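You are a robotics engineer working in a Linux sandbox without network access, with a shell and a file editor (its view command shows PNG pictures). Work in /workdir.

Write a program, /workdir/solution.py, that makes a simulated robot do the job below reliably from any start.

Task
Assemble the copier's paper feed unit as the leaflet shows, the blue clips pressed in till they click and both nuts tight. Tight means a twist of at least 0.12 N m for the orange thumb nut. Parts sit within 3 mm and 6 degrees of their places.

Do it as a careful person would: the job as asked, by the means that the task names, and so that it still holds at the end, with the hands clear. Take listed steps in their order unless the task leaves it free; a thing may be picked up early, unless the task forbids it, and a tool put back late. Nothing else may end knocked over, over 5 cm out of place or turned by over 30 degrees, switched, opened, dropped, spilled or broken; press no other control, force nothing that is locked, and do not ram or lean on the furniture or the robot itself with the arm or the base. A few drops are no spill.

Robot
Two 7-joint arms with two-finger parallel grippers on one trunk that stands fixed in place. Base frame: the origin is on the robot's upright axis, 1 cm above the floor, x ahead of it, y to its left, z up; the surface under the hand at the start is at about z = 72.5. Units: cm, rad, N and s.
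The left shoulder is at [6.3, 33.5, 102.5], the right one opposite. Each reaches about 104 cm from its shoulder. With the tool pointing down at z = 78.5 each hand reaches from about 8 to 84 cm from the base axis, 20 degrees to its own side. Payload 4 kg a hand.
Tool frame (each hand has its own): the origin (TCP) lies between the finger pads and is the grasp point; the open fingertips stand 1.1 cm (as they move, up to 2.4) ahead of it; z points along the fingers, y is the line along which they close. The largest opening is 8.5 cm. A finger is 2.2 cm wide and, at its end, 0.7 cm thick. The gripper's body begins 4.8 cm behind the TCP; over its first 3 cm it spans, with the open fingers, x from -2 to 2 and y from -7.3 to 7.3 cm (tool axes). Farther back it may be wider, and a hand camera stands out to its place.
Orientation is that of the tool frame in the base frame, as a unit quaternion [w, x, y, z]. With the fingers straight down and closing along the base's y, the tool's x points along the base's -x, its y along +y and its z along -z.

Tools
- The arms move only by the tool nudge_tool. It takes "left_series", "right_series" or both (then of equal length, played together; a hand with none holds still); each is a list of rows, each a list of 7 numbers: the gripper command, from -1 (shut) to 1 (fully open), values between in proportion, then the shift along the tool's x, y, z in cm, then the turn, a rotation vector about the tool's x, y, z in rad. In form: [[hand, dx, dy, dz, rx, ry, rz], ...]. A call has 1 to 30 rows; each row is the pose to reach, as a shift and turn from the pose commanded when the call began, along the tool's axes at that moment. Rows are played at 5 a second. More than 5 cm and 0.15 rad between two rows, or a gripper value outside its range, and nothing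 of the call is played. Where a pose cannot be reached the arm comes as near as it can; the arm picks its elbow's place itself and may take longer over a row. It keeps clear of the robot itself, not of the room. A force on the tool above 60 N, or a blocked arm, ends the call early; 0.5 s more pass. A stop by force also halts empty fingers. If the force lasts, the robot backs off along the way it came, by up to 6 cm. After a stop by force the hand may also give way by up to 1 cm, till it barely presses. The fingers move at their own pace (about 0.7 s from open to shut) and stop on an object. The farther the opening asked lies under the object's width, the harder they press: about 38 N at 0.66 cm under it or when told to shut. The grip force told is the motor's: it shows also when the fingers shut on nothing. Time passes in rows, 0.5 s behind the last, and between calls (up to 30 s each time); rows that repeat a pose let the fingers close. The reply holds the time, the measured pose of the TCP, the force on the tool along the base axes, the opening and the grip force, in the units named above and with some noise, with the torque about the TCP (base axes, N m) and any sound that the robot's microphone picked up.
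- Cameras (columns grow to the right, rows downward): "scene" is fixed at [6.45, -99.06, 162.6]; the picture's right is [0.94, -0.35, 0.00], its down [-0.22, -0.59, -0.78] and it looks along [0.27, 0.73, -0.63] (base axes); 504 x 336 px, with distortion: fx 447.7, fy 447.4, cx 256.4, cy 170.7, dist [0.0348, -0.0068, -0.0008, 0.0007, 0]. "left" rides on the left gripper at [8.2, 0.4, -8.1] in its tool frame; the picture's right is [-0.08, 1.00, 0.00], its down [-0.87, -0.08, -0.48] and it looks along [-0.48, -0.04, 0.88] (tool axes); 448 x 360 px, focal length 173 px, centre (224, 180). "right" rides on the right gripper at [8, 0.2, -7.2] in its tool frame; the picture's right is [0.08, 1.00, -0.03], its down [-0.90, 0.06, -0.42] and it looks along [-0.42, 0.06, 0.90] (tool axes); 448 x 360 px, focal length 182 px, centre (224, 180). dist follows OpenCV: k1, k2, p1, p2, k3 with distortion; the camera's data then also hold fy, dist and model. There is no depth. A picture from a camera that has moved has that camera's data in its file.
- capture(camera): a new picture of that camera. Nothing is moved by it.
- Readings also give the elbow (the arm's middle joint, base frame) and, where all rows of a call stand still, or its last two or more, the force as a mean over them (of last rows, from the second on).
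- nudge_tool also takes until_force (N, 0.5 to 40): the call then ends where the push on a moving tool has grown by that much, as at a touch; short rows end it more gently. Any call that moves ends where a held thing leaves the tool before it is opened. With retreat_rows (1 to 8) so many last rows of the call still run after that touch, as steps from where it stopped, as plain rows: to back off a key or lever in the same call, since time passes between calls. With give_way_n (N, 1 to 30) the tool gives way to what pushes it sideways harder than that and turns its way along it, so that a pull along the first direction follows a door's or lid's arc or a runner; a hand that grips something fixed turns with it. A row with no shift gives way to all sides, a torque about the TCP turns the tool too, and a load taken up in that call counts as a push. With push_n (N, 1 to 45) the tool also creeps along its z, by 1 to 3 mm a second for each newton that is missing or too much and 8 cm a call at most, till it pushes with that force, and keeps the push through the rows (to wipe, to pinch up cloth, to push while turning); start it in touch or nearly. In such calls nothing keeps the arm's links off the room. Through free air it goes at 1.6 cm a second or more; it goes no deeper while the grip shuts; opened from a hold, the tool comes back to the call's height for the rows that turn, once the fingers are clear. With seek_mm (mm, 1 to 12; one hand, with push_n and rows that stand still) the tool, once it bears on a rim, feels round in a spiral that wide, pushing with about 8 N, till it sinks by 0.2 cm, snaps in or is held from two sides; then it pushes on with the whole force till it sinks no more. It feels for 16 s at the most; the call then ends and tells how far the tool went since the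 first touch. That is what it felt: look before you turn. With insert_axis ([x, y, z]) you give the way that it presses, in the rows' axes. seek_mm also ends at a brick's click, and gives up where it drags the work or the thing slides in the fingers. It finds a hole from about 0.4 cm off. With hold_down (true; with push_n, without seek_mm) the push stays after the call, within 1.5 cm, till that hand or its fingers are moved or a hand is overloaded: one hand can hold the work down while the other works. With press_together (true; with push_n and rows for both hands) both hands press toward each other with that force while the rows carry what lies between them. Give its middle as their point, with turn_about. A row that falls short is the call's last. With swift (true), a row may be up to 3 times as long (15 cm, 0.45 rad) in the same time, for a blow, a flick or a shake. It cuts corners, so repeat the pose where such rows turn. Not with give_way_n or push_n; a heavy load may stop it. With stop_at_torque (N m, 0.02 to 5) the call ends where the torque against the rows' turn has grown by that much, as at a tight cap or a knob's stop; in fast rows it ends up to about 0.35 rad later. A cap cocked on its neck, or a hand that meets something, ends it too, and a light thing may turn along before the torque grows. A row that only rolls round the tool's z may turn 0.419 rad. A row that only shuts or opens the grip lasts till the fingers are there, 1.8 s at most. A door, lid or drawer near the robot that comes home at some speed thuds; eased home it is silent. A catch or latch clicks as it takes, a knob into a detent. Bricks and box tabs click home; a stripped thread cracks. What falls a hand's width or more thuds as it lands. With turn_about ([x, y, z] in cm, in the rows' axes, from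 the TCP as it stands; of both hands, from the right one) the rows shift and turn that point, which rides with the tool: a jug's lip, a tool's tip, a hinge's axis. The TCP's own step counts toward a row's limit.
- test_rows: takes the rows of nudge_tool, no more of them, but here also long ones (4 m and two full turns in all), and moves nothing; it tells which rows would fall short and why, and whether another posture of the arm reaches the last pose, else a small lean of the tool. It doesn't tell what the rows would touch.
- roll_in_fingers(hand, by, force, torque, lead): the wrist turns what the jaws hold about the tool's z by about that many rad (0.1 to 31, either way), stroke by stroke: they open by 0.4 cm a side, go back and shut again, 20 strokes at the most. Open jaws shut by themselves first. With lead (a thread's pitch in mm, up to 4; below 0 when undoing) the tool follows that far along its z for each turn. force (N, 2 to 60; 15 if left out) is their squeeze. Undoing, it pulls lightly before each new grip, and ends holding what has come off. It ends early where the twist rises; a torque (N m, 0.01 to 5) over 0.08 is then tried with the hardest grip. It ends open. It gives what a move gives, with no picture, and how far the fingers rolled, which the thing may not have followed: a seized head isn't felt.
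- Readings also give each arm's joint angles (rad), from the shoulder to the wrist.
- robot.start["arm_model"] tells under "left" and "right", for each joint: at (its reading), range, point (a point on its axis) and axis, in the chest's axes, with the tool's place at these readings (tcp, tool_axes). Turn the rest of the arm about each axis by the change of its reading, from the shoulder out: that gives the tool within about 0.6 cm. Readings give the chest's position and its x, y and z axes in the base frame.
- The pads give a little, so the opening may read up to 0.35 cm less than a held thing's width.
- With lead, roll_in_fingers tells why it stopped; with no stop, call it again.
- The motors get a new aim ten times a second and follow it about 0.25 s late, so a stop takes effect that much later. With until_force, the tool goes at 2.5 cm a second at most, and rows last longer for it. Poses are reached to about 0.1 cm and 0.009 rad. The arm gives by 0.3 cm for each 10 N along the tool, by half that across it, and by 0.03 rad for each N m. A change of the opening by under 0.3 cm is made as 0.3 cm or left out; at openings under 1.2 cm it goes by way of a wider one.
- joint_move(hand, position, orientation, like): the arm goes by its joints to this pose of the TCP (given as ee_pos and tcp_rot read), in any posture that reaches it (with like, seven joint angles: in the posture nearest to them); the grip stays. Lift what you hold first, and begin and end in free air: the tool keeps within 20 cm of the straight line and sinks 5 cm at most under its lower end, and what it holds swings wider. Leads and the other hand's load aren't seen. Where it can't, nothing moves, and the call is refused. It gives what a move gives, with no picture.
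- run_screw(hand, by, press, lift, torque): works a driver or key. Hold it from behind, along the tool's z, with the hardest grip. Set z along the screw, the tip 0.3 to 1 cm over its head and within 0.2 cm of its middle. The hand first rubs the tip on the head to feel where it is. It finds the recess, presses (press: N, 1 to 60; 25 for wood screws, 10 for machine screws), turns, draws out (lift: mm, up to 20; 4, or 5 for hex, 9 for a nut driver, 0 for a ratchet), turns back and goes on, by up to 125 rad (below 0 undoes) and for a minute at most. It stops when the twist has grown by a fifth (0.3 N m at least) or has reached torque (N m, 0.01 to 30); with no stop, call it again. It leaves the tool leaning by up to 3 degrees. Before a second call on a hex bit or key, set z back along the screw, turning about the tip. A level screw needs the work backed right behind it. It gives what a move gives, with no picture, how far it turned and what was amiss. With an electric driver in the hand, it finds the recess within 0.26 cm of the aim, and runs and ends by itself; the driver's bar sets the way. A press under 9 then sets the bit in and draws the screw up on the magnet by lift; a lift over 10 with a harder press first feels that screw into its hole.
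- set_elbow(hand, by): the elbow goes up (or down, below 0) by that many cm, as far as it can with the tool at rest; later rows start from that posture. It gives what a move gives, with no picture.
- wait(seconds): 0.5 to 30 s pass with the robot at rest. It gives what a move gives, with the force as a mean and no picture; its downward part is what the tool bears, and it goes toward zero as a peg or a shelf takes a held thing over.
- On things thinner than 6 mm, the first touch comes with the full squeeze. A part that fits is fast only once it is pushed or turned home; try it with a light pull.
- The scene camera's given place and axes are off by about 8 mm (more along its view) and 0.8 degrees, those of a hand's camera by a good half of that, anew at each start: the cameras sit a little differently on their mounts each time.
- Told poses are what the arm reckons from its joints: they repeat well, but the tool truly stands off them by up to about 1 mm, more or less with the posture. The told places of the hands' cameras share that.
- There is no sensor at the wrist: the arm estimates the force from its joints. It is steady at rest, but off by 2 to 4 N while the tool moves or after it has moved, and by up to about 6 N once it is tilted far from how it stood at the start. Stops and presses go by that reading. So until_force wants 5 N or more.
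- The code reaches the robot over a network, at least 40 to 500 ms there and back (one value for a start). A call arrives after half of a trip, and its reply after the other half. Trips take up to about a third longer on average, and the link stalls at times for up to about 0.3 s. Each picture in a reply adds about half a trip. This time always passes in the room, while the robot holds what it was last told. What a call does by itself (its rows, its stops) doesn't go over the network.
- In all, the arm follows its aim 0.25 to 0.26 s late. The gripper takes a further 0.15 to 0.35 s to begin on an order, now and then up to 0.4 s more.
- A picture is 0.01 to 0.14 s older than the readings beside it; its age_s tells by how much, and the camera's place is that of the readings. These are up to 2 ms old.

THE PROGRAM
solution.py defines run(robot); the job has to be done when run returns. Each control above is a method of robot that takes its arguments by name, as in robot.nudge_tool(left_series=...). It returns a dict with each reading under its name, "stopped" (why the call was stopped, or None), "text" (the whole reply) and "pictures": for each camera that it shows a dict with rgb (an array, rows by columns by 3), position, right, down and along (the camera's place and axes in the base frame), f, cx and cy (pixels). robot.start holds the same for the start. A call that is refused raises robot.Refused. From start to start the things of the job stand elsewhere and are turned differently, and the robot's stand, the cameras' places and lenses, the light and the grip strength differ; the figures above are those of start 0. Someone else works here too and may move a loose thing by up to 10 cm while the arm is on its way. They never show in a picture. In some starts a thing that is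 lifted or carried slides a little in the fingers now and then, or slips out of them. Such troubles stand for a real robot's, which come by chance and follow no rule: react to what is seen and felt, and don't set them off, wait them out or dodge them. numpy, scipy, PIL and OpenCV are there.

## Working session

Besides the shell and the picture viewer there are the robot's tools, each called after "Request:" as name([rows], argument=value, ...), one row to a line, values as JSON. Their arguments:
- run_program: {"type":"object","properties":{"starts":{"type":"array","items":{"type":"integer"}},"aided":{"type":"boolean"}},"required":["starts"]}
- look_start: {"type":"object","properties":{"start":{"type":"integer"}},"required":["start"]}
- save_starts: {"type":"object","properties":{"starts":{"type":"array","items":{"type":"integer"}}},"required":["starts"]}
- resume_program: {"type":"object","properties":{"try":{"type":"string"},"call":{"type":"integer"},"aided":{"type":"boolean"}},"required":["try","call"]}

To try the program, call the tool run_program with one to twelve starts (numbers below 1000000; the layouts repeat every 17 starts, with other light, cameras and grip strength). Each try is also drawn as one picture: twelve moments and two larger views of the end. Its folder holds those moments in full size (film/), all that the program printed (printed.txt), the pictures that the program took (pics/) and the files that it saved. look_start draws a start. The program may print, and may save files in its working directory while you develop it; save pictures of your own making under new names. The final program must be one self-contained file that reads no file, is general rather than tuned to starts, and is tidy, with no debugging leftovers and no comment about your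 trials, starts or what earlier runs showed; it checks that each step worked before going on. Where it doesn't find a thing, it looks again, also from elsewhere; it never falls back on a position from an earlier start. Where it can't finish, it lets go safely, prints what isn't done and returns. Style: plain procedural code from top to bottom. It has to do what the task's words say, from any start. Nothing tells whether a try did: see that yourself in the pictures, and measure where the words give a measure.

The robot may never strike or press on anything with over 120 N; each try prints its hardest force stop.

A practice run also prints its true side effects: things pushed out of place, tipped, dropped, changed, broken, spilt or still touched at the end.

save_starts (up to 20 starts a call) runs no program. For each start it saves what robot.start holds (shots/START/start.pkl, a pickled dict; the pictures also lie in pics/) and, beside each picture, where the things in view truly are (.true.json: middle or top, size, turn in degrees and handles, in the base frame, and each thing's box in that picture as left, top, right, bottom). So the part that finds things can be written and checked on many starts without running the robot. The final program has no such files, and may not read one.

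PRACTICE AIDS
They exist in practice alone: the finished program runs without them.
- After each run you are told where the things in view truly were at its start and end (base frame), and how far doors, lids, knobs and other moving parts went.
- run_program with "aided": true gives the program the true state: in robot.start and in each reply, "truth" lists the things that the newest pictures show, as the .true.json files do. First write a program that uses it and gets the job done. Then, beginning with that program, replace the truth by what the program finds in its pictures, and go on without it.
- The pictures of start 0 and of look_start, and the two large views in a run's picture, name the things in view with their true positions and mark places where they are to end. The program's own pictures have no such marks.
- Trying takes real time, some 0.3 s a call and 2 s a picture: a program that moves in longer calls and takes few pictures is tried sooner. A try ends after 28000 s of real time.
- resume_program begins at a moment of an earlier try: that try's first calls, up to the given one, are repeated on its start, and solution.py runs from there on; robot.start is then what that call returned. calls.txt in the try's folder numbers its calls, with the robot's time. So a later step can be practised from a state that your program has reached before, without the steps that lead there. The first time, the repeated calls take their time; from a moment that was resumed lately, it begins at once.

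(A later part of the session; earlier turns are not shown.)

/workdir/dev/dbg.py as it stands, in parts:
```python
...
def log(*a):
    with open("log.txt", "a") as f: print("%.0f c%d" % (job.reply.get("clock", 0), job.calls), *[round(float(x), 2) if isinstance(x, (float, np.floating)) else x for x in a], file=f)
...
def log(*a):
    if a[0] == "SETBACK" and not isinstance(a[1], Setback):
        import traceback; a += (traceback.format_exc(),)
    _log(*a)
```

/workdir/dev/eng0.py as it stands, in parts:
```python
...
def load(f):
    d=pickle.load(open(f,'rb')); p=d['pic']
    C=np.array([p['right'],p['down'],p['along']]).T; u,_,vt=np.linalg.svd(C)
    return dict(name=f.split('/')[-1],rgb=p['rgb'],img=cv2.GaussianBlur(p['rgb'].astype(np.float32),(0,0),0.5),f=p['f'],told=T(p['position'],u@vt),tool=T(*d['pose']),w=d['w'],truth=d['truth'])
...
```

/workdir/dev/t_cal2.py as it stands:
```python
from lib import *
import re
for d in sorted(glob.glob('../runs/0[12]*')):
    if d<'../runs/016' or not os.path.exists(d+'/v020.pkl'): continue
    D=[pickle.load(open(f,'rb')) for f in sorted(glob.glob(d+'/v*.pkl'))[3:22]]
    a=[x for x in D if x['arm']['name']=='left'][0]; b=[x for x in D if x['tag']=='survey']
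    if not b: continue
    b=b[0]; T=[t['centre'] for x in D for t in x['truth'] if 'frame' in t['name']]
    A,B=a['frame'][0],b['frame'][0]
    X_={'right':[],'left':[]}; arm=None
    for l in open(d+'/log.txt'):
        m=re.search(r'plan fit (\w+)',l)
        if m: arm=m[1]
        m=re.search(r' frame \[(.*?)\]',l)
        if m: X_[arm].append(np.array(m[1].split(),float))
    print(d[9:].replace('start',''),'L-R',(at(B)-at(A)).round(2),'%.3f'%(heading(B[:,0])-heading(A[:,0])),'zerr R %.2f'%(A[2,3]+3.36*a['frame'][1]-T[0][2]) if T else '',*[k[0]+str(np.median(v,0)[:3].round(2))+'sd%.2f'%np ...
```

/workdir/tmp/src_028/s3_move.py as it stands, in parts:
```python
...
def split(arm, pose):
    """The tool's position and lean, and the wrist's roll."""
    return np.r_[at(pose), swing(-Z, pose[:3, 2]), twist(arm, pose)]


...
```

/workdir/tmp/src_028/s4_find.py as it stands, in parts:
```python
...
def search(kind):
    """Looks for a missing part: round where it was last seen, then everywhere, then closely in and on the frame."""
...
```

View /workdir/runs/028_start213/film.png

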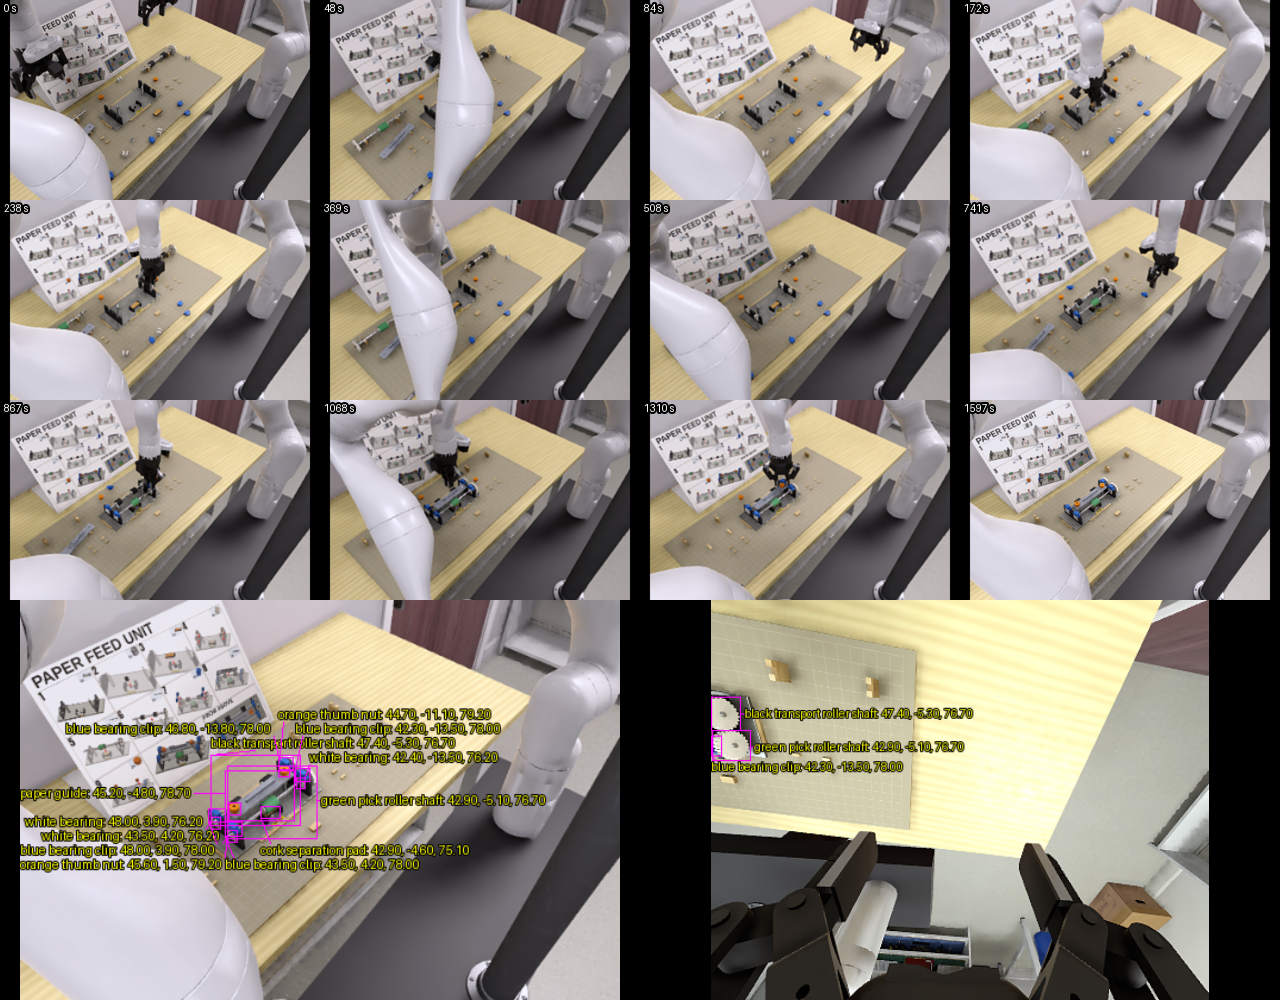

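```bash
cd /workdir/runs; sed -n '/== bearing/,/== green/p' 028_start213/log.txt | grep -E "plan|lowered|ring 0.(06|18|34)|frame|hover|SETB|sits|inspect|hold" | sed -e 's/  */ /g' | cut -c1-140 | head -64; grep -E "^(17[3-9]|18[0-2]) " 028_start213/moves.txt | cut -c1-170; cd ../dev; python t_cal2.py 2>/dev/null | tail -8 | sed -e 's/  */ /g'
```

```text
191 c161 inspect bearing 48 ([37.28, 1.17, 0.72], 0, 0, 6.0, 0.84, 'T[0.0, 0.1, 0.2] t0')
191 c162 plan fit right [ 0. -0. 2.077] [ 0. 0. -0. 1.169] [ 0. 0. -0. -0.562]
194 c164 hover 49 [ 0.049 -0.061 0. ] 0.9 0.69
203 c170 hold 50 ([-0.03, 0.0, -0.03], 0.0, 3.6, 0.61) ([-0.0, 0.0, -0.09], 0.02, 3.9, 0.7) T[0.1, 0.1, 0.1] t0
203 c170 frame [-0.022 0.034 0.119 0.003 0. -0.008] [0.744]
204 c172 hold 51 ([-0.02, -0.01, -0.02], 0.0, 4.1, 0.85) ([-0.0, -0.01, -0.04], 0.01, 4.2, 0.84) T[0.1, 0.1, 0.1] t0
204 c172 frame [ 0. -0.044 0.05 0.002 -0. -0.01 ] [0.747]
206 c174 lowered [ 0.024 -0.016 2.102]
209 c175 ring 0.06 [ 0.034 -0.016 2.102] [-0.3 -1.4 4.4]
217 c178 ring 0.18 [ 0.144 -0.076 2.132] [-1.2 -2.7 3.8]
224 c181 ring 0.34 [ 0.284 -0.106 2.102] [-0.2 -2.2 4.1]
226 c184 hold 52 ([-0.01, -0.0, -0.01], 0.0, 3.3, 0.85) ([-0.0, -0.0, -0.01], 0.01, 3.6, 0.84) T[0.1, 0.1, 0.1] t0
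226 c184 frame [-0.067 -0.062 0.085 0.002 0. -0.012] [0.783]
228 c186 hold 53 ([-0.0, -0.0, -0.0], 0.0, 3.8, 0.8) ([-0.0, -0.0, 0.01], 0.01, 4.1, 0.79) T[0.1, 0.0, 0.1] t0
228 c186 frame [-0.044 -0.053 0.054 0.002 -0. -0.013] [0.752]
230 c188 lowered [ 0.028 -0.024 2.106]
233 c189 ring 0.06 [ 0.038 -0.004 2.106] [-0.1 -1.9 4.5]
240 c192 ring 0.18 [ 0.178 -0.014 2.116] [-0.6 -1.8 4.9]
248 c195 ring 0.34 [ 0.358 -0.044 2.116] [-0.4 -3.6 4.7]
250 c196 SETBACK the bearing did not go in
254 c199 hold 54 ([-0.0, 0.01, -0.0], 0.0, 4.3, 0.86) ([-0.0, 0.01, 0.01], 0.01, 4.4, 0.85) T[0.0, 0.2, 0.0] t0
257 c201 lowered [ 0.022 -0.011 0.239]
265 c210 inspect bearing 56 ([37.26, 1.24, 0.61], 0, 0, 6.0, 0.84, 'T[0.1, 0.1, 0.3] t0')
265 c211 plan fit right [0. 0. 2.077] [ 0. -0. 0. 1.158] [ 0. 0. -0. -0.562]
267 c213 hover 57 [-0.021 -0.13 0. ] 0.87 0.66
276 c219 hold 58 ([-0.03, 0.01, -0.02], 0.0, 3.7, 0.67) ([-0.0, 0.01, -0.09], 0.02, 3.6, 0.8) T[0.2, 0.1, 0.2] t0
276 c219 frame [-0.03 -0.019 0.111 0.003 0. -0.011] [0.775]
278 c221 hold 59 ([-0.02, 0.01, -0.02], 0.0, 3.3, 0.88) ([0.0, 0.01, -0.04], 0.01, 3.4, 0.9) T[0.2, 0.0, 0.2] t0
278 c221 frame [-0.038 -0.035 0.07 0.003 -0. -0.012] [0.757]
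280 c223 lowered [0.035 0.027 1.996]
283 c224 ring 0.06 [0.075 0.017 1.996] [-1. -0.9 4.1]
291 c227 ring 0.18 [ 0.165 -0.043 1.996] [-1.3 -0.7 4.2]
298 c230 ring 0.34 [ 0.295 -0.133 1.996] [-0.4 -3. 2.4]
301 c233 hold 60 ([-0.01, 0.0, -0.01], 0.0, 3.8, 0.87) ([0.0, 0.0, -0.01], 0.01, 3.8, 0.88) T[0.2, 0.1, 0.2] t0
301 c233 frame [-0.05 -0.065 0.061 0.002 0. -0.012] [0.758]
302 c235 hold 61 ([-0.0, -0.0, -0.0], 0.0, 3.6, 0.84) ([0.0, -0.0, -0.0], 0.01, 3.6, 0.85) T[0.2, 0.1, 0.1] t0
302 c235 frame [-0.064 -0.058 0.049 0.002 0. -0.013] [0.735]
305 c237 lowered [0.014 0.009 2.007]
307 c238 ring 0.06 [ 0.074 -0.001 2.017] [-1.2 -2.7 4.8]
315 c241 ring 0.18 [ 0.114 -0.061 2.007] [-1.6 -0.5 4.8]
322 c244 ring 0.34 [ 0.364 -0.071 2.017] [ 0.2 -3.3 4.5]
324 c245 SETBACK the bearing did not go in
328 c248 hold 62 ([0.0, -0.0, -0.0], 0.0, 4.4, 0.85) ([0.0, -0.0, 0.0], 0.01, 4.5, 0.84) T[0.1, 0.2, 0.2] t0
331 c250 lowered [ 0.035 -0.024 0.274]
339 c259 inspect bearing 64 ([-2.29, -16.46, 0.84], 0, 0, 5.2, 0.7, 'T[-0.0, 0.0, 0.0] t0')
346 c261 plan fit left [-0. -0. 2.077] [-0. 0. 0. 0.18] [-0. -0. 0. -0.603]
350 c263 hover 65 [-0.018 0.039 -0. ] 0.86 0.91
361 c269 hold 66 ([-0.01, 0.0, -0.01], 0.0, 3.8, 0.85) ([-0.0, 0.0, -0.02], 0.01, 3.8, 0.85) T[0.0, 0.0, -0.0] t0
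361 c269 frame [-0.092 0.009 -0.004 -0.001 0. 0. ] [0.849]
362 c271 hold 67 ([-0.0, 0.0, -0.0], 0.0, 3.3, 0.85) ([-0.0, 0.0, -0.0], 0.01, 3.3, 0.85) T[-0.0, 0.0, 0.0] t0
362 c271 frame [-0.056 0.018 0.012 -0.001 -0.001 0.001] [0.812]
368 c273 lowered [ 0.018 0.027 -0.018]
371 c276 sits bearing 68 [-0.008 0.013 -0.01 ] 2.89 0.77 T[0.0, 0.1, -0.0] t0
377 c283 inspect bearing 70 ([37.23, 1.29, 0.7], 0, 0, 5.7, 0.82, 'T[0.0, 0.2, 0.2] t0')
377 c284 plan fit right [ 0. -0. 2.077] [ 0. 0. -0. 1.163] [ 0. 0. -0. -0.562]
380 c286 hover 71 [ 0.051 -0.076 0. ] 0.88 0.69
389 c292 hold 72 ([-0.03, -0.0, -0.03], 0.0, 4.3, 0.82) ([-0.0, -0.0, -0.08], 0.02, 4.0, 0.87) T[0.1, 0.0, 0.1] t0
389 c292 frame [-0.015 -0.08 0.078 0.002 0. -0.012] [0.737]
390 c294 hold 73 ([-0.01, -0.0, -0.01], 0.0, 3.4, 0.8) ([-0.0, -0.0, -0.02], 0.02, 3.5, 0.8) T[0.1, 0.1, 0.1] t0
390 c294 frame [-0.025 -0.067 0.048 0.001 -0. -0.012] [0.713]
393 c296 lowered [ 0.052 -0.026 2.091]
396 c297 ring 0.06 [ 0.062 -0.006 2.091] [ 1.4 -1.2 4.9]
404 c300 ring 0.18 [ 0.162 -0.026 2.101] [-0.1 -2.4 3.5]
411 c303 ring 0.34 [ 0.332 -0.026 2.101] [-0.4 -2.4 2.5]
173 204.8 r nudge 1  [ 8.77 -2.14  7.55] F [0.8, -1.4, 0.3] w 1.4 50.4 q [0.5, 0.6, -0.0, 1.9, -0.0, 0.6, -0.6] E 137 
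174 206.5 r nudge 19 {'until_force': 6} [ 8.75 -2.07  7.21] F [0.6, -1.0, 0.6] w 1.4 50.1 q [0.5, 0.6, -0.0, 1.9, -0.0, 0.6, -0.6] E 137 {'stopped': 'touch'}
175 209.1 r nudge 10  [ 8.75 -2.06  7.21] F [-0.3, -1.4, 4.4] w 1.4 49.8 q [0.5, 0.6, -0.0, 1.9, -0.0, 0.6, -0.6] E 137 
176 211.6 r nudge 10  [ 8.75 -2.02  7.23] F [-0.4, -1.8, 4.6] w 1.4 50.1 q [0.5, 0.6, -0.0, 1.9, -0.0, 0.6, -0.6] E 137 
177 214.2 r nudge 10  [ 8.76 -2.01  7.23] F [-0.9, -1.2, 4.5] w 1.4 50.2 q [0.5, 0.6, -0.0, 1.9, -0.0, 0.6, -0.6] E 137 
178 216.7 r nudge 10  [ 8.8  -1.95  7.24] F [-1.2, -2.7, 3.8] w 1.4 50.6 q [0.5, 0.6, 0.0, 1.9, -0.0, 0.6, -0.6] E 137 
179 219.3 r nudge 10  [ 8.82 -1.9   7.24] F [-1.0, -1.5, 4.2] w 1.4 50.8 q [0.5, 0.6, 0.0, 1.9, -0.0, 0.6, -0.6] E 137 
180 221.8 r nudge 10  [ 8.83 -1.86  7.21] F [-0.2, -1.4, 4.7] w 1.4 50.5 q [0.5, 0.6, 0.0, 1.9, -0.0, 0.6, -0.6] E 137 
181 224.4 r nudge 10  [ 8.82 -1.81  7.21] F [-0.2, -2.2, 4.1] w 1.4 50.6 q [0.5, 0.6, 0.0, 1.9, -0.0, 0.6, -0.6] E 137 
182 225.8 r nudge 4 {'until_force': 9} [ 8.68 -1.66  8.84] F [0.4, -1.0, -1.6] w 1.4 50.6 q [0.5, 0.6, 0.0, 1.9, -0.0, 0.6, -0.6] E 138 
28_207 L-R [-0.09 -0.09 -0.26] -0.010 zerr R 0.11 r[0.04 0.01 0.03]sd0.06 l[ 0.01 -0.02 0.01]sd0.07
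28_212 L-R [-0. 0. -0.02] 0.002 zerr R -0.02 r[ 0.01 -0.01 0.03]sd0.03 l[ 0.05 -0.01 -0.01]sd0.04
28_213 L-R [-0.05 -0.14 0.04] 0.006 zerr R 0.01 r[-0.01 -0.05 0.05]sd0.06 l[ 0.02 0. -0.01]sd0.06
28_214 L-R [ 0.06 -0.08 0.11] 0.003 zerr R 0.01 r[ 0. -0.01 -0.04]sd0.04 l[ 0.01 0.01 -0. ]sd0.04
28_215 L-R [-0.02 -0.01 -0.05] -0.000 zerr R 0.03 r[-0.03 -0.02 -0.11]sd0.06 l[-0.01 0. -0.02]sd0.05
28_216 L-R [-0. -0.03 0. ] -0.001 zerr R 0.00 r[-0.02 -0.02 -0.04]sd0.04 l[-0.03 0. -0.02]sd0.05
28_217 L-R [-0.01 -0.02 -0.07] 0.008 zerr R -0.09 r[-0.05 0.02 -0.02]sd0.04 l[0.04 0.01 0.03]sd0.07
28_218 L-R [ 0.03 -0.08 0. ] 0.000 zerr R -0.02 r[ 0.01 -0.01 -0.06]sd0.04 l[ 0.02 0.01 -0. ]sd0.06
```

```bash
cd /workdir/runs; sed -n '/^411 c303/,/== green/p' 028_start213/log.txt | grep -E "plan|lowered|ring|SETB|sits|inspect" | sed -e 's/  */ /g' | grep -v "==" | cut -c1-140 | head -24; python - <<'E'
import re,glob,numpy as np,pickle
rows=[]
for f in sorted(glob.glob('02[3-8]*/log.txt')):
    kind=None; cur=None
    s=pickle.load(open(f[:-7]+'v030.pkl','rb'))['frame'][1]
    for l in open(f):
        m=re.search(r'== (\w+)',l)
        if m: kind=m[1]; cur=None; fit=False
        m=re.search(r'plan fit (\w+).*\s(\S+)\s*\]$',l)
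        if m: fit=True; tw=float(m[2].strip('[')); arm=m[1]
        if kind!='bearing': continue
        if ' frame [' in l and fit and (cur is None or cur['h'] is not None):
            cur=dict(run=f[1:3]+'_'+f[9:-8],h=None,ring=0,end=None,tw=tw,arm=arm); rows.append(cur)
        if 'SETBACK' in l: cur=None
        m=re.search(r' lowered \[(.*?)\]',l)
        if m and cur:
            v=np.array(m[1].split(),float)
            if cur['h'] is None: cur['h']=v[2]-2.4*s*(v[2]>1.5)
            if v[2]<.5: cur['end']=v
        m=re.search(r' ring (\S+)',l)
        if m and cur: cur['ring']=float(m[1])
rows=[r for r in rows if r['h'] is not None]
print(len(rows),'straight in',sum(r['ring']==0 for r in rows), 'felt sd',np.std([r['h'] for r in rows if r['ring']==0]).round(3),np.mean([r['h'] for r in rows if r['ring']==0]).round(3))
for r in rows:
    if r['ring']>0.1: print(r['run'],r['arm'][0],'tw %.1f felt %.2f ring %.2f'%(r['tw'],r['h'],r['ring']),r['end'])
print([round(float(r['h']),2) for r in rows if 0<r['ring']<=.1])
E
```

```text
411 c303 ring 0.34 [ 0.332 -0.026 2.101] [-0.4 -2.4 2.5]
417 c310 lowered [0.054 0.001 2.121]
419 c311 ring 0.06 [0.094 0.001 2.121] [-1. -1.7 4.2]
422 c312 ring 0.1 [0.094 0.001 2.121] [-1.2 -1.3 4.3]
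424 c313 ring 0.14 [0.144 0.001 2.121] [-1.6 -1.3 4.2]
427 c314 ring 0.18 [ 0.004 -0.029 1.911] [-3. -1.5 1.1]
432 c316 lowered [-0.016 0.001 -0.109]
435 c319 sits bearing 76 [ 0.074 0.009 -0.058] 3.27 0.93 T[0.0, 0.1, -0.1] t0
438 c325 inspect bearing 78 ([6.37, 13.38, 0.83], 0, 0, 5.3, 0.76, 'T[0.0, 0.1, 0.0] t0')
438 c326 plan fit right [-0. 0. 2.077] [ 0. -0. 0. 0.983] [-0. -0. 0. -0.51]
455 c338 lowered [ 0.016 -0.013 2.227]
458 c339 ring 0.06 [0.026 0.007 2.227] [-0.3 -1.2 3.8]
460 c340 ring 0.1 [0.076 0.027 2.217] [-0.3 -1.3 3.8]
463 c341 ring 0.14 [0.126 0.017 2.217] [-0.9 -1.1 3.7]
465 c342 ring 0.18 [-0.014 -0.073 2.007] [-2. -0.9 1.4]
470 c344 lowered [-0.004 -0.053 -0.023]
473 c347 sits bearing 82 [ 0.021 -0.04 -0.024] 3.21 0.86 T[0.0, 0.0, -0.1] t0
481 c354 inspect bearing 84 ([-16.4, -14.13, 0.83], 0, 0, 5.8, 0.85, 'T[0.0, -0.0, 0.0] t0')
481 c355 plan fit left [-0. 0. 2.077] [-0. 0. 0. -1.351] [-0. -0. 0. -0.554]
500 c367 lowered [ 0.037 -0.023 -0.002]
503 c370 sits bearing 88 [ 0.018 -0.038 -0.018] 2.89 0.99 T[0.1, -0.0, 0.0] t0
145 straight in 44 felt sd 0.043 0.028
23_11 l tw -0.6 felt -0.03 ring 0.14 [-0.024  0.007 -0.048]
23_15 l tw -0.6 felt 0.02 ring 0.18 [-0.007 -0.01   0.001]
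23_15 l tw -0.5 felt -0.04 ring 0.14 [ 0.025 -0.018 -0.04 ]
23_5 l tw -0.3 felt -0.16 ring 0.23 [-0.018  0.008 -0.155]
23_7 l tw -0.4 felt 0.03 ring 0.14 [-0.009 -0.043  0.048]
23_7 r tw -0.6 felt 0.11 ring 0.23 [ 0.108 -0.056  0.138]
24_102 r tw -0.4 felt 0.02 ring 0.14 [-0.006  0.009  0.015]
24_102 l tw -0.6 felt -0.02 ring 0.14 [ 0.014 -0.008  0.001]
24_105 r tw -0.4 felt -0.03 ring 0.14 [ 0.071  0.016 -0.008]
24_105 r tw -0.4 felt -0.20 ring 0.28 None
24_105 r tw -0.4 felt -0.21 ring 0.28 None
24_108 r tw -0.4 felt 0.02 ring 0.18 [0.03  0.022 0.004]
24_111 l tw -0.6 felt 0.05 ring 0.14 [0.007 0.009 0.027]
25_112 l tw -0.5 felt 0.03 ring 0.14 [0.018 0.025 0.035]
25_112 r tw -0.3 felt -0.05 ring 0.14 [-0.016 -0.028 -0.06 ]
25_112 r tw -0.3 felt -0.05 ring 0.28 None
25_112 r tw -0.3 felt -0.06 ring 0.28 None
25_112 r tw -0.3 felt -0.05 ring 0.28 None
25_112 r tw -0.3 felt -0.04 ring 0.23 [ 0.001  0.054 -0.048]
25_112 l tw -0.5 felt 0.04 ring 0.18 [0.034 0.015 0.02 ]
25_114 l tw -0.4 felt 0.02 ring 0.14 [ 0.025 -0.006  0.023]
26_106 l tw -0.7 felt 0.02 ring 0.18 [ 0.025 -0.017  0.008]
26_106 r tw -0.4 felt 0.02 ring 0.14 [-0.033 -0.002  0.025]
26_109 l tw -0.4 felt 0.03 ring 0.14 [-0.011  0.016  0.017]
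26_114 r tw -0.5 felt 0.04 ring 0.14 [ 0.018 -0.004  0.049]
26_114 l tw -0.4 felt 0.03 ring 0.14 [ 0.01  -0.03   0.038]
26_114 r tw -0.5 felt 0.10 ring 0.14 [0.014 0.031 0.117]
26_117 l tw -0.6 felt 0.10 ring 0.18 [-0.013  0.036  0.096]
26_117 l tw -0.5 felt 0.07 ring 0.14 [0.022 0.002 0.045]
26_117 l tw -0.9 felt 0.05 ring 0.14 [0.06  0.015 0.04 ]
27_205 r tw -0.7 felt 0.01 ring 0.14 [ 0.037 -0.04   0.035]
27_206 r tw -0.5 felt 0.00 ring 0.14 [ 0.057 -0.027 -0.01 ]
27_207 l tw -0.5 felt -0.03 ring 0.14 [-0.014 -0.029 -0.033]
27_207 l tw -0.4 felt -0.03 ring 0.28 None
27_207 r tw -0.4 felt -0.21 ring 0.28 [-0.062  0.052 -0.206]
27_207 r tw -0.4 felt -0.22 ring 0.28 None
27_207 r tw -0.4 felt -0.22 ring 0.28 None
27_207 r tw -0.4 felt -0.24 ring 0.23 [-0.027  0.039 -0.249]
27_208 r tw -0.4 felt -0.05 ring 0.14 [-0.053  0.02  -0.038]
27_208 l tw -0.6 felt 0.00 ring 0.14 [0.019 0.031 0.001]
27_210 r tw -0.4 felt 0.08 ring 0.18 [0.055 0.043 0.083]
27_211 r tw -0.7 felt 0.04 ring 0.14 [ 0.083 -0.013  0.048]
27_211 r tw -0.6 felt 0.09 ring 0.18 [-0.045 -0.017  0.085]
28_207 l tw -0.5 felt -0.07 ring 0.18 [ 0.002 -0.007 -0.055]
28_207 r tw -0.4 felt -0.05 ring 0.14 [ 0.017 -0.006 -0.043]
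28_212 r tw -0.4 felt -0.06 ring 0.14 [ 0.11   0.005 -0.052]
28_213 r tw -0.6 felt -0.13 ring 0.34 None
28_213 r tw -0.6 felt -0.12 ring 0.34 None
28_213 r tw -0.6 felt -0.23 ring 0.34 None
28_213 r tw -0.6 felt -0.22 ring 0.34 None
28_213 r tw -0.6 felt -0.14 ring 0.34 None
28_213 r tw -0.6 felt -0.11 ring 0.18 [-0.016  0.001 -0.109]
28_213 r tw -0.5 felt -0.00 ring 0.18 [-0.004 -0.053 -0.023]
28_214 r tw -0.3 felt -0.01 ring 0.14 [-0.005 -0.005 -0.026]
28_217 l tw -0.3 felt -0.01 ring 0.14 [ 0.028 -0.028 -0.008]
28_218 r tw -0.6 felt 0.01 ring 0.14 [0.01  0.013 0.017]
28_218 l tw -0.4 felt 0.06 ring 0.14 [0.076 0.014 0.08 ]
[-0.02, -0.09, -0.02, 0.11, -0.07, 0.05, -0.02, 0.05, 0.1, 0.05, 0.07, 0.03, 0.08, -0.03, 0.1, 0.03, 0.15, 1.39, 0.07, 0.0, 0.01, 0.04, -0.05, 0.06, -0.02, 0.05, -0.03, 0.03, -0.02, 0.05, 0.1, -0.0, -0.01, -0.03, -0.03, 0.03, 0.13, 0.14, 0.01, 0.08, 0.08, -0.01, 0.03, 0.08]
```

```bash
cd /workdir && ls && cat final.sh build.sh && wc -l src/*.py
```

```text
__pycache__
build.sh
dev
final.sh
pics
runs
shots
solution.py
src
start0
tmp
#!/bin/bash
# final.sh [out] : solution without logging
cd /workdir; O=${1:-solution.py}; cat src/s*.py | grep -v -E '^\s*(log|checkpoint)\(' > $O; python -m py_compile $O && wc -l $O
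#!/bin/bash
# build.sh [extra dev files]
cd /workdir; cat src/s*.py "$@" > solution.py; python -m py_compile solution.py && wc -l solution.py
  278 src/s1_geom.py
  237 src/s2_see.py
  348 src/s3_move.py
  391 src/s4_find.py
  143 src/s5_plan.py
  295 src/s6_job.py
 1692 total
```

```bash
cd /workdir && cat src/s6*.py
```

```text
# ---------------------------------------------------------------- taking and fitting a part

ENTRY = {  # how far above its seat a part can first touch, and below what height it has found its way in
    "spring": (0.8, 0.35), "pad": (0.5, 0.25), "bearing": (2.4, 0.4), "green shaft": (1.05, 0.42),
    "black shaft": (1.05, 0.3), "clip": (0.54, 0.38), "guide": (1.25, 0.35), "nut": (0.84, 0.6),
}
THREAD, PITCH, THREAD_TURN = 0.5, 0.08, 25.0  # how far a nut goes down, how far per turn, and the least it turns
GIVE = 0.047  # how far the arm's aim lies beyond what it presses on, for each newton
PATIENCE = 9  # setbacks in a row


def lift(arm, height):
    """Raises the held part, but does not pull on one that is fast."""
    if not glide(arm, shift(Z * height) @ arm.pose, 0.5, until_force=9) and job.reply["stopped"]:
        raise Setback(f"the {arm.held.kind} is stuck")


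def pick(plan):
    arm, part = plan.arm, plan.part
    arm.opening = 8.5
    travel(arm, backed(part.pose @ plan.grip, HOVER))
    if part.kind != "spring":  # its open coils show no clear outline from the side
        view = snap(arm)
        from_above = unit(at(camera(view)) - at(part.pose))[2] > 0.65
        seen = refine(part.shape, part.pose, [view], [0.15, 0.15, 0.005 if from_above else 0.15, 1e-4, 1e-4, 0.02],
                      screens=neighbours(at(part.pose), 4, part))
        log("hover", job.count, at(seen.pose) - at(part.pose), seen.agree, seen.score / part.score)
        if seen.agree < 0.55 * part.agree or norm(at(seen.pose) - at(part.pose)) > 0.4:
            raise Setback(f"the {part.kind} has moved")
        part.pose = seen.pose
    grasp, arm.opening = part.pose @ plan.grip, plan.width + plan.spare
    play(arm, [arm.pose] + path(arm, [backed(grasp, 2.5)], 1.5))
    if not glide(arm, grasp, 0.5, until_force=8) and norm(at(measured(arm)) - at(grasp)) > 0.2:
        raise Setback(f"the fingers met something beside the {part.kind}")
    squeeze, dent = 0.9, 0.35
    if part.kind == "pad" and plan.width > 3:  # end to end it bows, so the grip is light and must not drag on the board
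        squeeze, dent = 0.2, 1.0
        glide(arm, backed(grasp, -0.6), 0.15, until_force=6)
        glide(arm, backed(arm.pose, 0.32))
    width = set_opening(arm, max(plan.width - squeeze, 0))
    log("grip", width, plan.width, float(reading(arm, "gripper_force")))
    if not -dent < width - plan.width < 0.15 or width < 0.2 or reading(arm, "gripper_force") < 1:
        set_opening(arm, max(width + 0.4, plan.width + plan.spare))
        job.in_vain.append(part)
        forget(part)
        raise Setback(f"the fingers missed the {part.kind}")
    arm.held, arm.width, arm.taken_from = part, width, part.pose
    arm.in_hand = shift(at(inv(measured(arm)) @ grasp) * [1, 0, 1]) @ inv(plan.grip)
    lift(arm, 1.5)


def check_hold(arm):
    """Measures how the part sits in the fingers, and gives the picture."""
    part, view = arm.held, snap(arm)
    in_tool = [Record(**{**vars(view), "tool": np.eye(4)})]
    firm = refine(part.shape, arm.in_hand, in_tool, [0.012, 0.012, 0.012, 0.002, 0.002, 0.002])
    sunk = sweep(part.shape, [arm.in_hand], in_tool, -np.arange(0.1, 0.8, 0.03)[:, None] * view.tool[2, :3])[0]
    slid = refine(part.shape, sunk.pose, in_tool, [0.012, 0.012, 0.1, 0.002, 0.02, 0.002])
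    fit = slid if slid.score > 1.1 * firm.score + 0.7 and slid.agree > max(firm.agree + 0.1, 0.75) else firm
    log("hold", view.n, *[(at(f.pose - arm.in_hand).round(2).tolist(), round(float(turn_of(f.pose @ inv(arm.in_hand))[1]), 2), round(float(f.score), 1), round(float(f.agree), 2)) for f in (firm, slid)], "SLID" if fit is slid else "", truly(Record(**{**vars(part), "pose": view.tool @ fit.pose})))
    arm.in_hand, part.pose = fit.pose, view.tool @ fit.pose
    return view


def aim(arm, seat):
    """The tool's pose that puts the held part in its seat, by one picture of both the part and the frame."""
    view = check_hold(arm)

    def moved(x):
        return shift(at(seat)) @ nudged(x) @ shift(-at(seat))

    x, agree = adjust([(view, frame_outline)], lambda x: [inv(camera(view)) @ moved(x) @ job.frame.pose],
                      [0.1] * 3 + [0.002, 0.002, 0.005], (6, 4, 3, 2, 1.5))
    log("frame", x, agree)
    if agree[0] < 0.42 or norm(x[:3]) > 0.4:
        job.frame_known = False
        raise Setback("the frame has moved")
    goal = moved(x) @ seat @ inv(arm.in_hand)
    if not hand_fits(arm, goal, arm.width, -0.2):
        raise Setback(f"the {arm.held.kind} sits badly in the fingers")
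    return goal


def lower(arm, goal):
    """Goes down toward the goal till something bears, and gives the height left."""
    glide(arm, shift(-Z * 0.35) @ goal, 0.15, until_force=6)
    log("lowered", at(measured(arm)) - at(goal))
    return measured(arm)[2, 3] - goal[2, 3]


def feel_rim(arm, goal, entry):
    """Touches the rim beside a shallow seat with the held part, and gives the goal at its true height."""
    beside = goal @ shift(Y * 0.45)
    glide(arm, shift(Z * (entry + 0.4)) @ beside)
    goal = shift(Z * np.clip(lower(arm, beside) - entry, -0.3, 0.3)) @ goal
    log("rim", at(goal)[2] - at(beside)[2])
    glide(arm, shift(Z * (entry + 0.25)) @ goal @ shift(Y * 0.45))
    return goal


def circle(pose, radius):
    return [shift([radius * np.cos(a), radius * np.sin(a), 0]) @ pose for a in np.arange(10) * 0.7]


def feel_in(arm, goal, enough):
    """Lowers the held part. While it bears on a rim, it circles under a light push till it sinks in."""
    height = lower(arm, goal)
    for radius in (0.06, 0.1, 0.14, 0.18, 0.23, 0.28, 0.34):
        if height < enough or clicked():
            break
        play(arm, circle(shift(Z * (height - 0.18)) @ goal, radius))
        log("ring", radius, at(measured(arm)) - at(goal), reading(arm, "wrist_force"))
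        if measured(arm)[2, 3] - goal[2, 3] < height - 0.07:
            glide(arm, shift(Z * (height - 0.2)) @ goal)
            height = lower(arm, goal)
    return height < enough or clicked()


def let_go(arm):
    arm.held.pose, arm.held = measured(arm) @ arm.in_hand, None
    set_opening(arm, arm.width + 0.6)
    glide(arm, backed(arm.pose, HOVER), 1.0)


def clicked():
    return "snap" in job.sounds or "click" in job.sounds


def press_clip(arm):
    """Presses and eases off. Till the clip clicks, it does so again, harder and rocking it."""
    for force, radius in ((38, 0), (45, 0.15), (45, 0.3)):
        if not clicked():
            play(arm, circle(arm.pose, radius) * (1 + (radius > 0)) + [arm.pose], push_n=force)
            glide(arm, backed(arm.pose, GIVE * norm(reading(arm, "wrist_force"))), 0.5)
            log("push", force, job.sounds, reading(arm, "wrist_force"))
    if not clicked():
        raise Setback("the clip did not click")


def tighten_nut(arm, goal, seat):
    """Runs the nut down its stud till the twist has risen twice, as a single rise may be noise."""
    lowest = np.r_[at(goal)[:2], seat[2, 3] + fingertip(arm.width) - 0.2 * job.scale]
    rolled, rises, misses = 0.0, 0, 0
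    for _ in range(10):
        torque = 0.3 if rolled < 2 * THREAD_TURN else 0.2  # weak pads slip under the higher one
        job.reply = job.robot.roll_in_fingers(hand=arm.name, by=31, torque=torque, lead=10 * PITCH)
        rolled += job.reply["fingers rolled"]
        arm.pose, stopped = measured(arm), job.reply["stopped"] or ""
        log("roll", rolled, at(measured(arm)) - lowest, lowest[2] - goal[2, 3], job.reply["stopped"], job.reply.get("heard"), peek(arm))
        if "rose to the torque" in stopped or "turns too hard" in stopped:
            rises += 1 if rolled > THREAD_TURN else 0.5
        if rises >= 2:
            return
        misses += "nothing" in stopped
        if misses > 1:
            raise Setback("the nut came off its stud")
        set_opening(arm, arm.width + 0.8)
        play(arm, [shift(lowest + Z * max(THREAD - rolled * PITCH / (2 * np.pi), 0.1)) @ attitude(arm.pose)])
    job.setbacks = PATIENCE
    raise Setback("the nut did not come tight")


def sits(part, views):
    """Whether the pictures show a part where it was put."""
    seen = refine(part.shape, part.pose, views, [0.05] * 3 + [0.01] * 3, screens=neighbours(at(part.pose), 12, part))
    log("sits", part.kind, job.count, at(seen.pose) - at(part.pose), seen.score, seen.agree, truly(part))
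    return seen.agree > 0.35 and norm(at(seen.pose) - at(part.pose)) < 0.3


def fit_part(plan):
    arm, part = plan.arm, plan.part
    (entry, enough), job.sounds = job.scale * np.array(ENTRY[part.kind]), ""
    for _ in range(2):
        travel(arm, shift(Z * (entry + 1.5)) @ plan.target @ inv(arm.in_hand))
        goal = aim(arm, plan.target)
        glide(arm, shift(Z * (entry + 0.5)) @ goal, 0.5)
        goal = aim(arm, plan.target)
        if part.kind in ("pad", "clip", "nut"):
            goal = feel_rim(arm, goal, entry)
        glide(arm, shift(Z * (entry + 0.25)) @ goal)
        if feel_in(arm, goal, enough):
            break
        lift(arm, goal[2, 3] + entry + 1.5 - arm.pose[2, 3])
    else:
        raise Setback(f"the {part.kind} did not go in")
    if part.kind == "clip":
        press_clip(arm)
    if part.kind == "nut":
        tighten_nut(arm, goal, plan.target)
    let_go(arm)
    part.pose, part.slack = goal @ arm.in_hand, 0.25 * ("shaft" in part.kind)
    if not (part.kind in ("clip", "nut") or sits(part, [snap(arm)])
            or sits(part, look_closely(at(part.pose), 16, 0.2) or [snap(arm)])):
        forget(part)
        raise Setback(f"the {part.kind} is not in its seat")
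    part.pose, part.seat = plan.target, min(SEATS[part.kind], key=lambda seat: norm(at(seat_pose(seat) - plan.target)))


def set_down(arm, place):
    travel(arm, shift(Z * 1.5) @ place @ inv(arm.in_hand))
    check_hold(arm)
    goal = shift(-Z * 0.2) @ place @ inv(arm.in_hand)
    glide(arm, shift(Z * 0.8) @ goal, 0.5)
    if lower(arm, goal) > 0.4:
        lower(arm, goal)
    let_go(arm)


def holding(arm):
    return arm.held and abs(reading(arm, "gripper_width") - arm.width) < 0.25


def recover(arm):
    """Frees a hand after a setback: what it holds goes back where it lay, and what it lost counts as missing."""
    with suppress(*job.mishaps):
        if holding(arm):
            lift(arm, 3)
            set_down(arm, arm.taken_from)
    with suppress(*job.mishaps):
        if holding(arm):
            glide(arm, shift(below(at(arm.pose)) - at(arm.pose)) @ arm.pose, 0.3, until_force=6)
    with suppress(*job.mishaps):
        if arm.held:
            part, arm.held = arm.held, None
            part.pose = measured(arm) @ arm.in_hand
            forget(part)
            set_opening(arm, arm.width + 0.6)
        if arm.pose[2, 3] < job.frame.pose[2, 3] + 12:
            glide(arm, backed(arm.pose, 3), 1.0)


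# ---------------------------------------------------------------- the job

def seat_pose(seat):
    return job.frame.pose @ shift(job.scale * np.array(seat))


def open_seats(kind):
    return [seat_pose(seat) for seat in SEATS[kind] if all(part.seat != seat for part in job.parts)]


def advance(kind):
    """Fits one part of this kind, or makes one move that is needed before that."""
    if not job.frame_known:
        find_frame()
        survey()
    if not loose(kind):
        search(kind)
    part = inspect(loose(kind)[-1 - job.setbacks // 2 % len(loose(kind))])
    seats = [(seat, 0.05 * norm(at(seat) - at(part.pose))) for seat in open_seats(kind)]
    pinches = PINCHES[kind] if kind in LONG + ROUND else PINCHES[kind][:1]
    plan = rest_of(part) == 0 and plan_move(part, seats, pinches, [0] if kind == "nut" else [0, 0.2])
    if plan:
        log("plan fit", plan.arm.name, at(inv(plan.grip)), split(plan.arm, part.pose @ plan.grip)[3:], split(plan.arm, plan.target @ plan.grip)[3:])
        pick(plan)
        fit_part(plan)
        return
    first, second = (plan_shifting, plan_righting) if job.setbacks % 3 == 2 else (plan_righting, plan_shifting)
    plan, others = first(part) or second(part), loose_neighbours(part, 3.5)
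    if not plan and others:
        plan = plan_shifting(inspect(others[job.setbacks % len(others)]))
    if not plan:
        raise Setback(f"no hand can take the {kind}")
    log("plan move", plan.part.kind, plan.arm.name, plan.width, at(inv(plan.grip)), split(plan.arm, plan.part.pose @ plan.grip)[3:], split(plan.arm, plan.target @ plan.grip))
    pick(plan)
    set_down(plan.arm, plan.target)


def assemble():
    """Fits the parts in the leaflet's order, and stops at the first kind that cannot be fitted."""
    for kind in SEATS:
        for _ in range(12 + 6 * len(SEATS[kind])):
            if not open_seats(kind) or job.setbacks >= PATIENCE:
                break
            checkpoint(kind)
            try:
                advance(kind)
                job.setbacks = 0
            except job.mishaps as setback:
                log("SETBACK", setback)
                job.setbacks, job.trouble = job.setbacks + 1, setback
                for arm in job.arms:
                    recover(arm)
        if open_seats(kind):
            return


def run(robot):
    set_up(robot)
    assemble()
    for arm in job.arms:
        with suppress(*job.mishaps):
            park(arm)
    left = [f"{len(open_seats(kind))} x {kind}" for kind in SEATS if open_seats(kind)]
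    print(f"Not fitted: {', '.join(left)} ({job.trouble})." if left else "The feed unit is assembled.")
```

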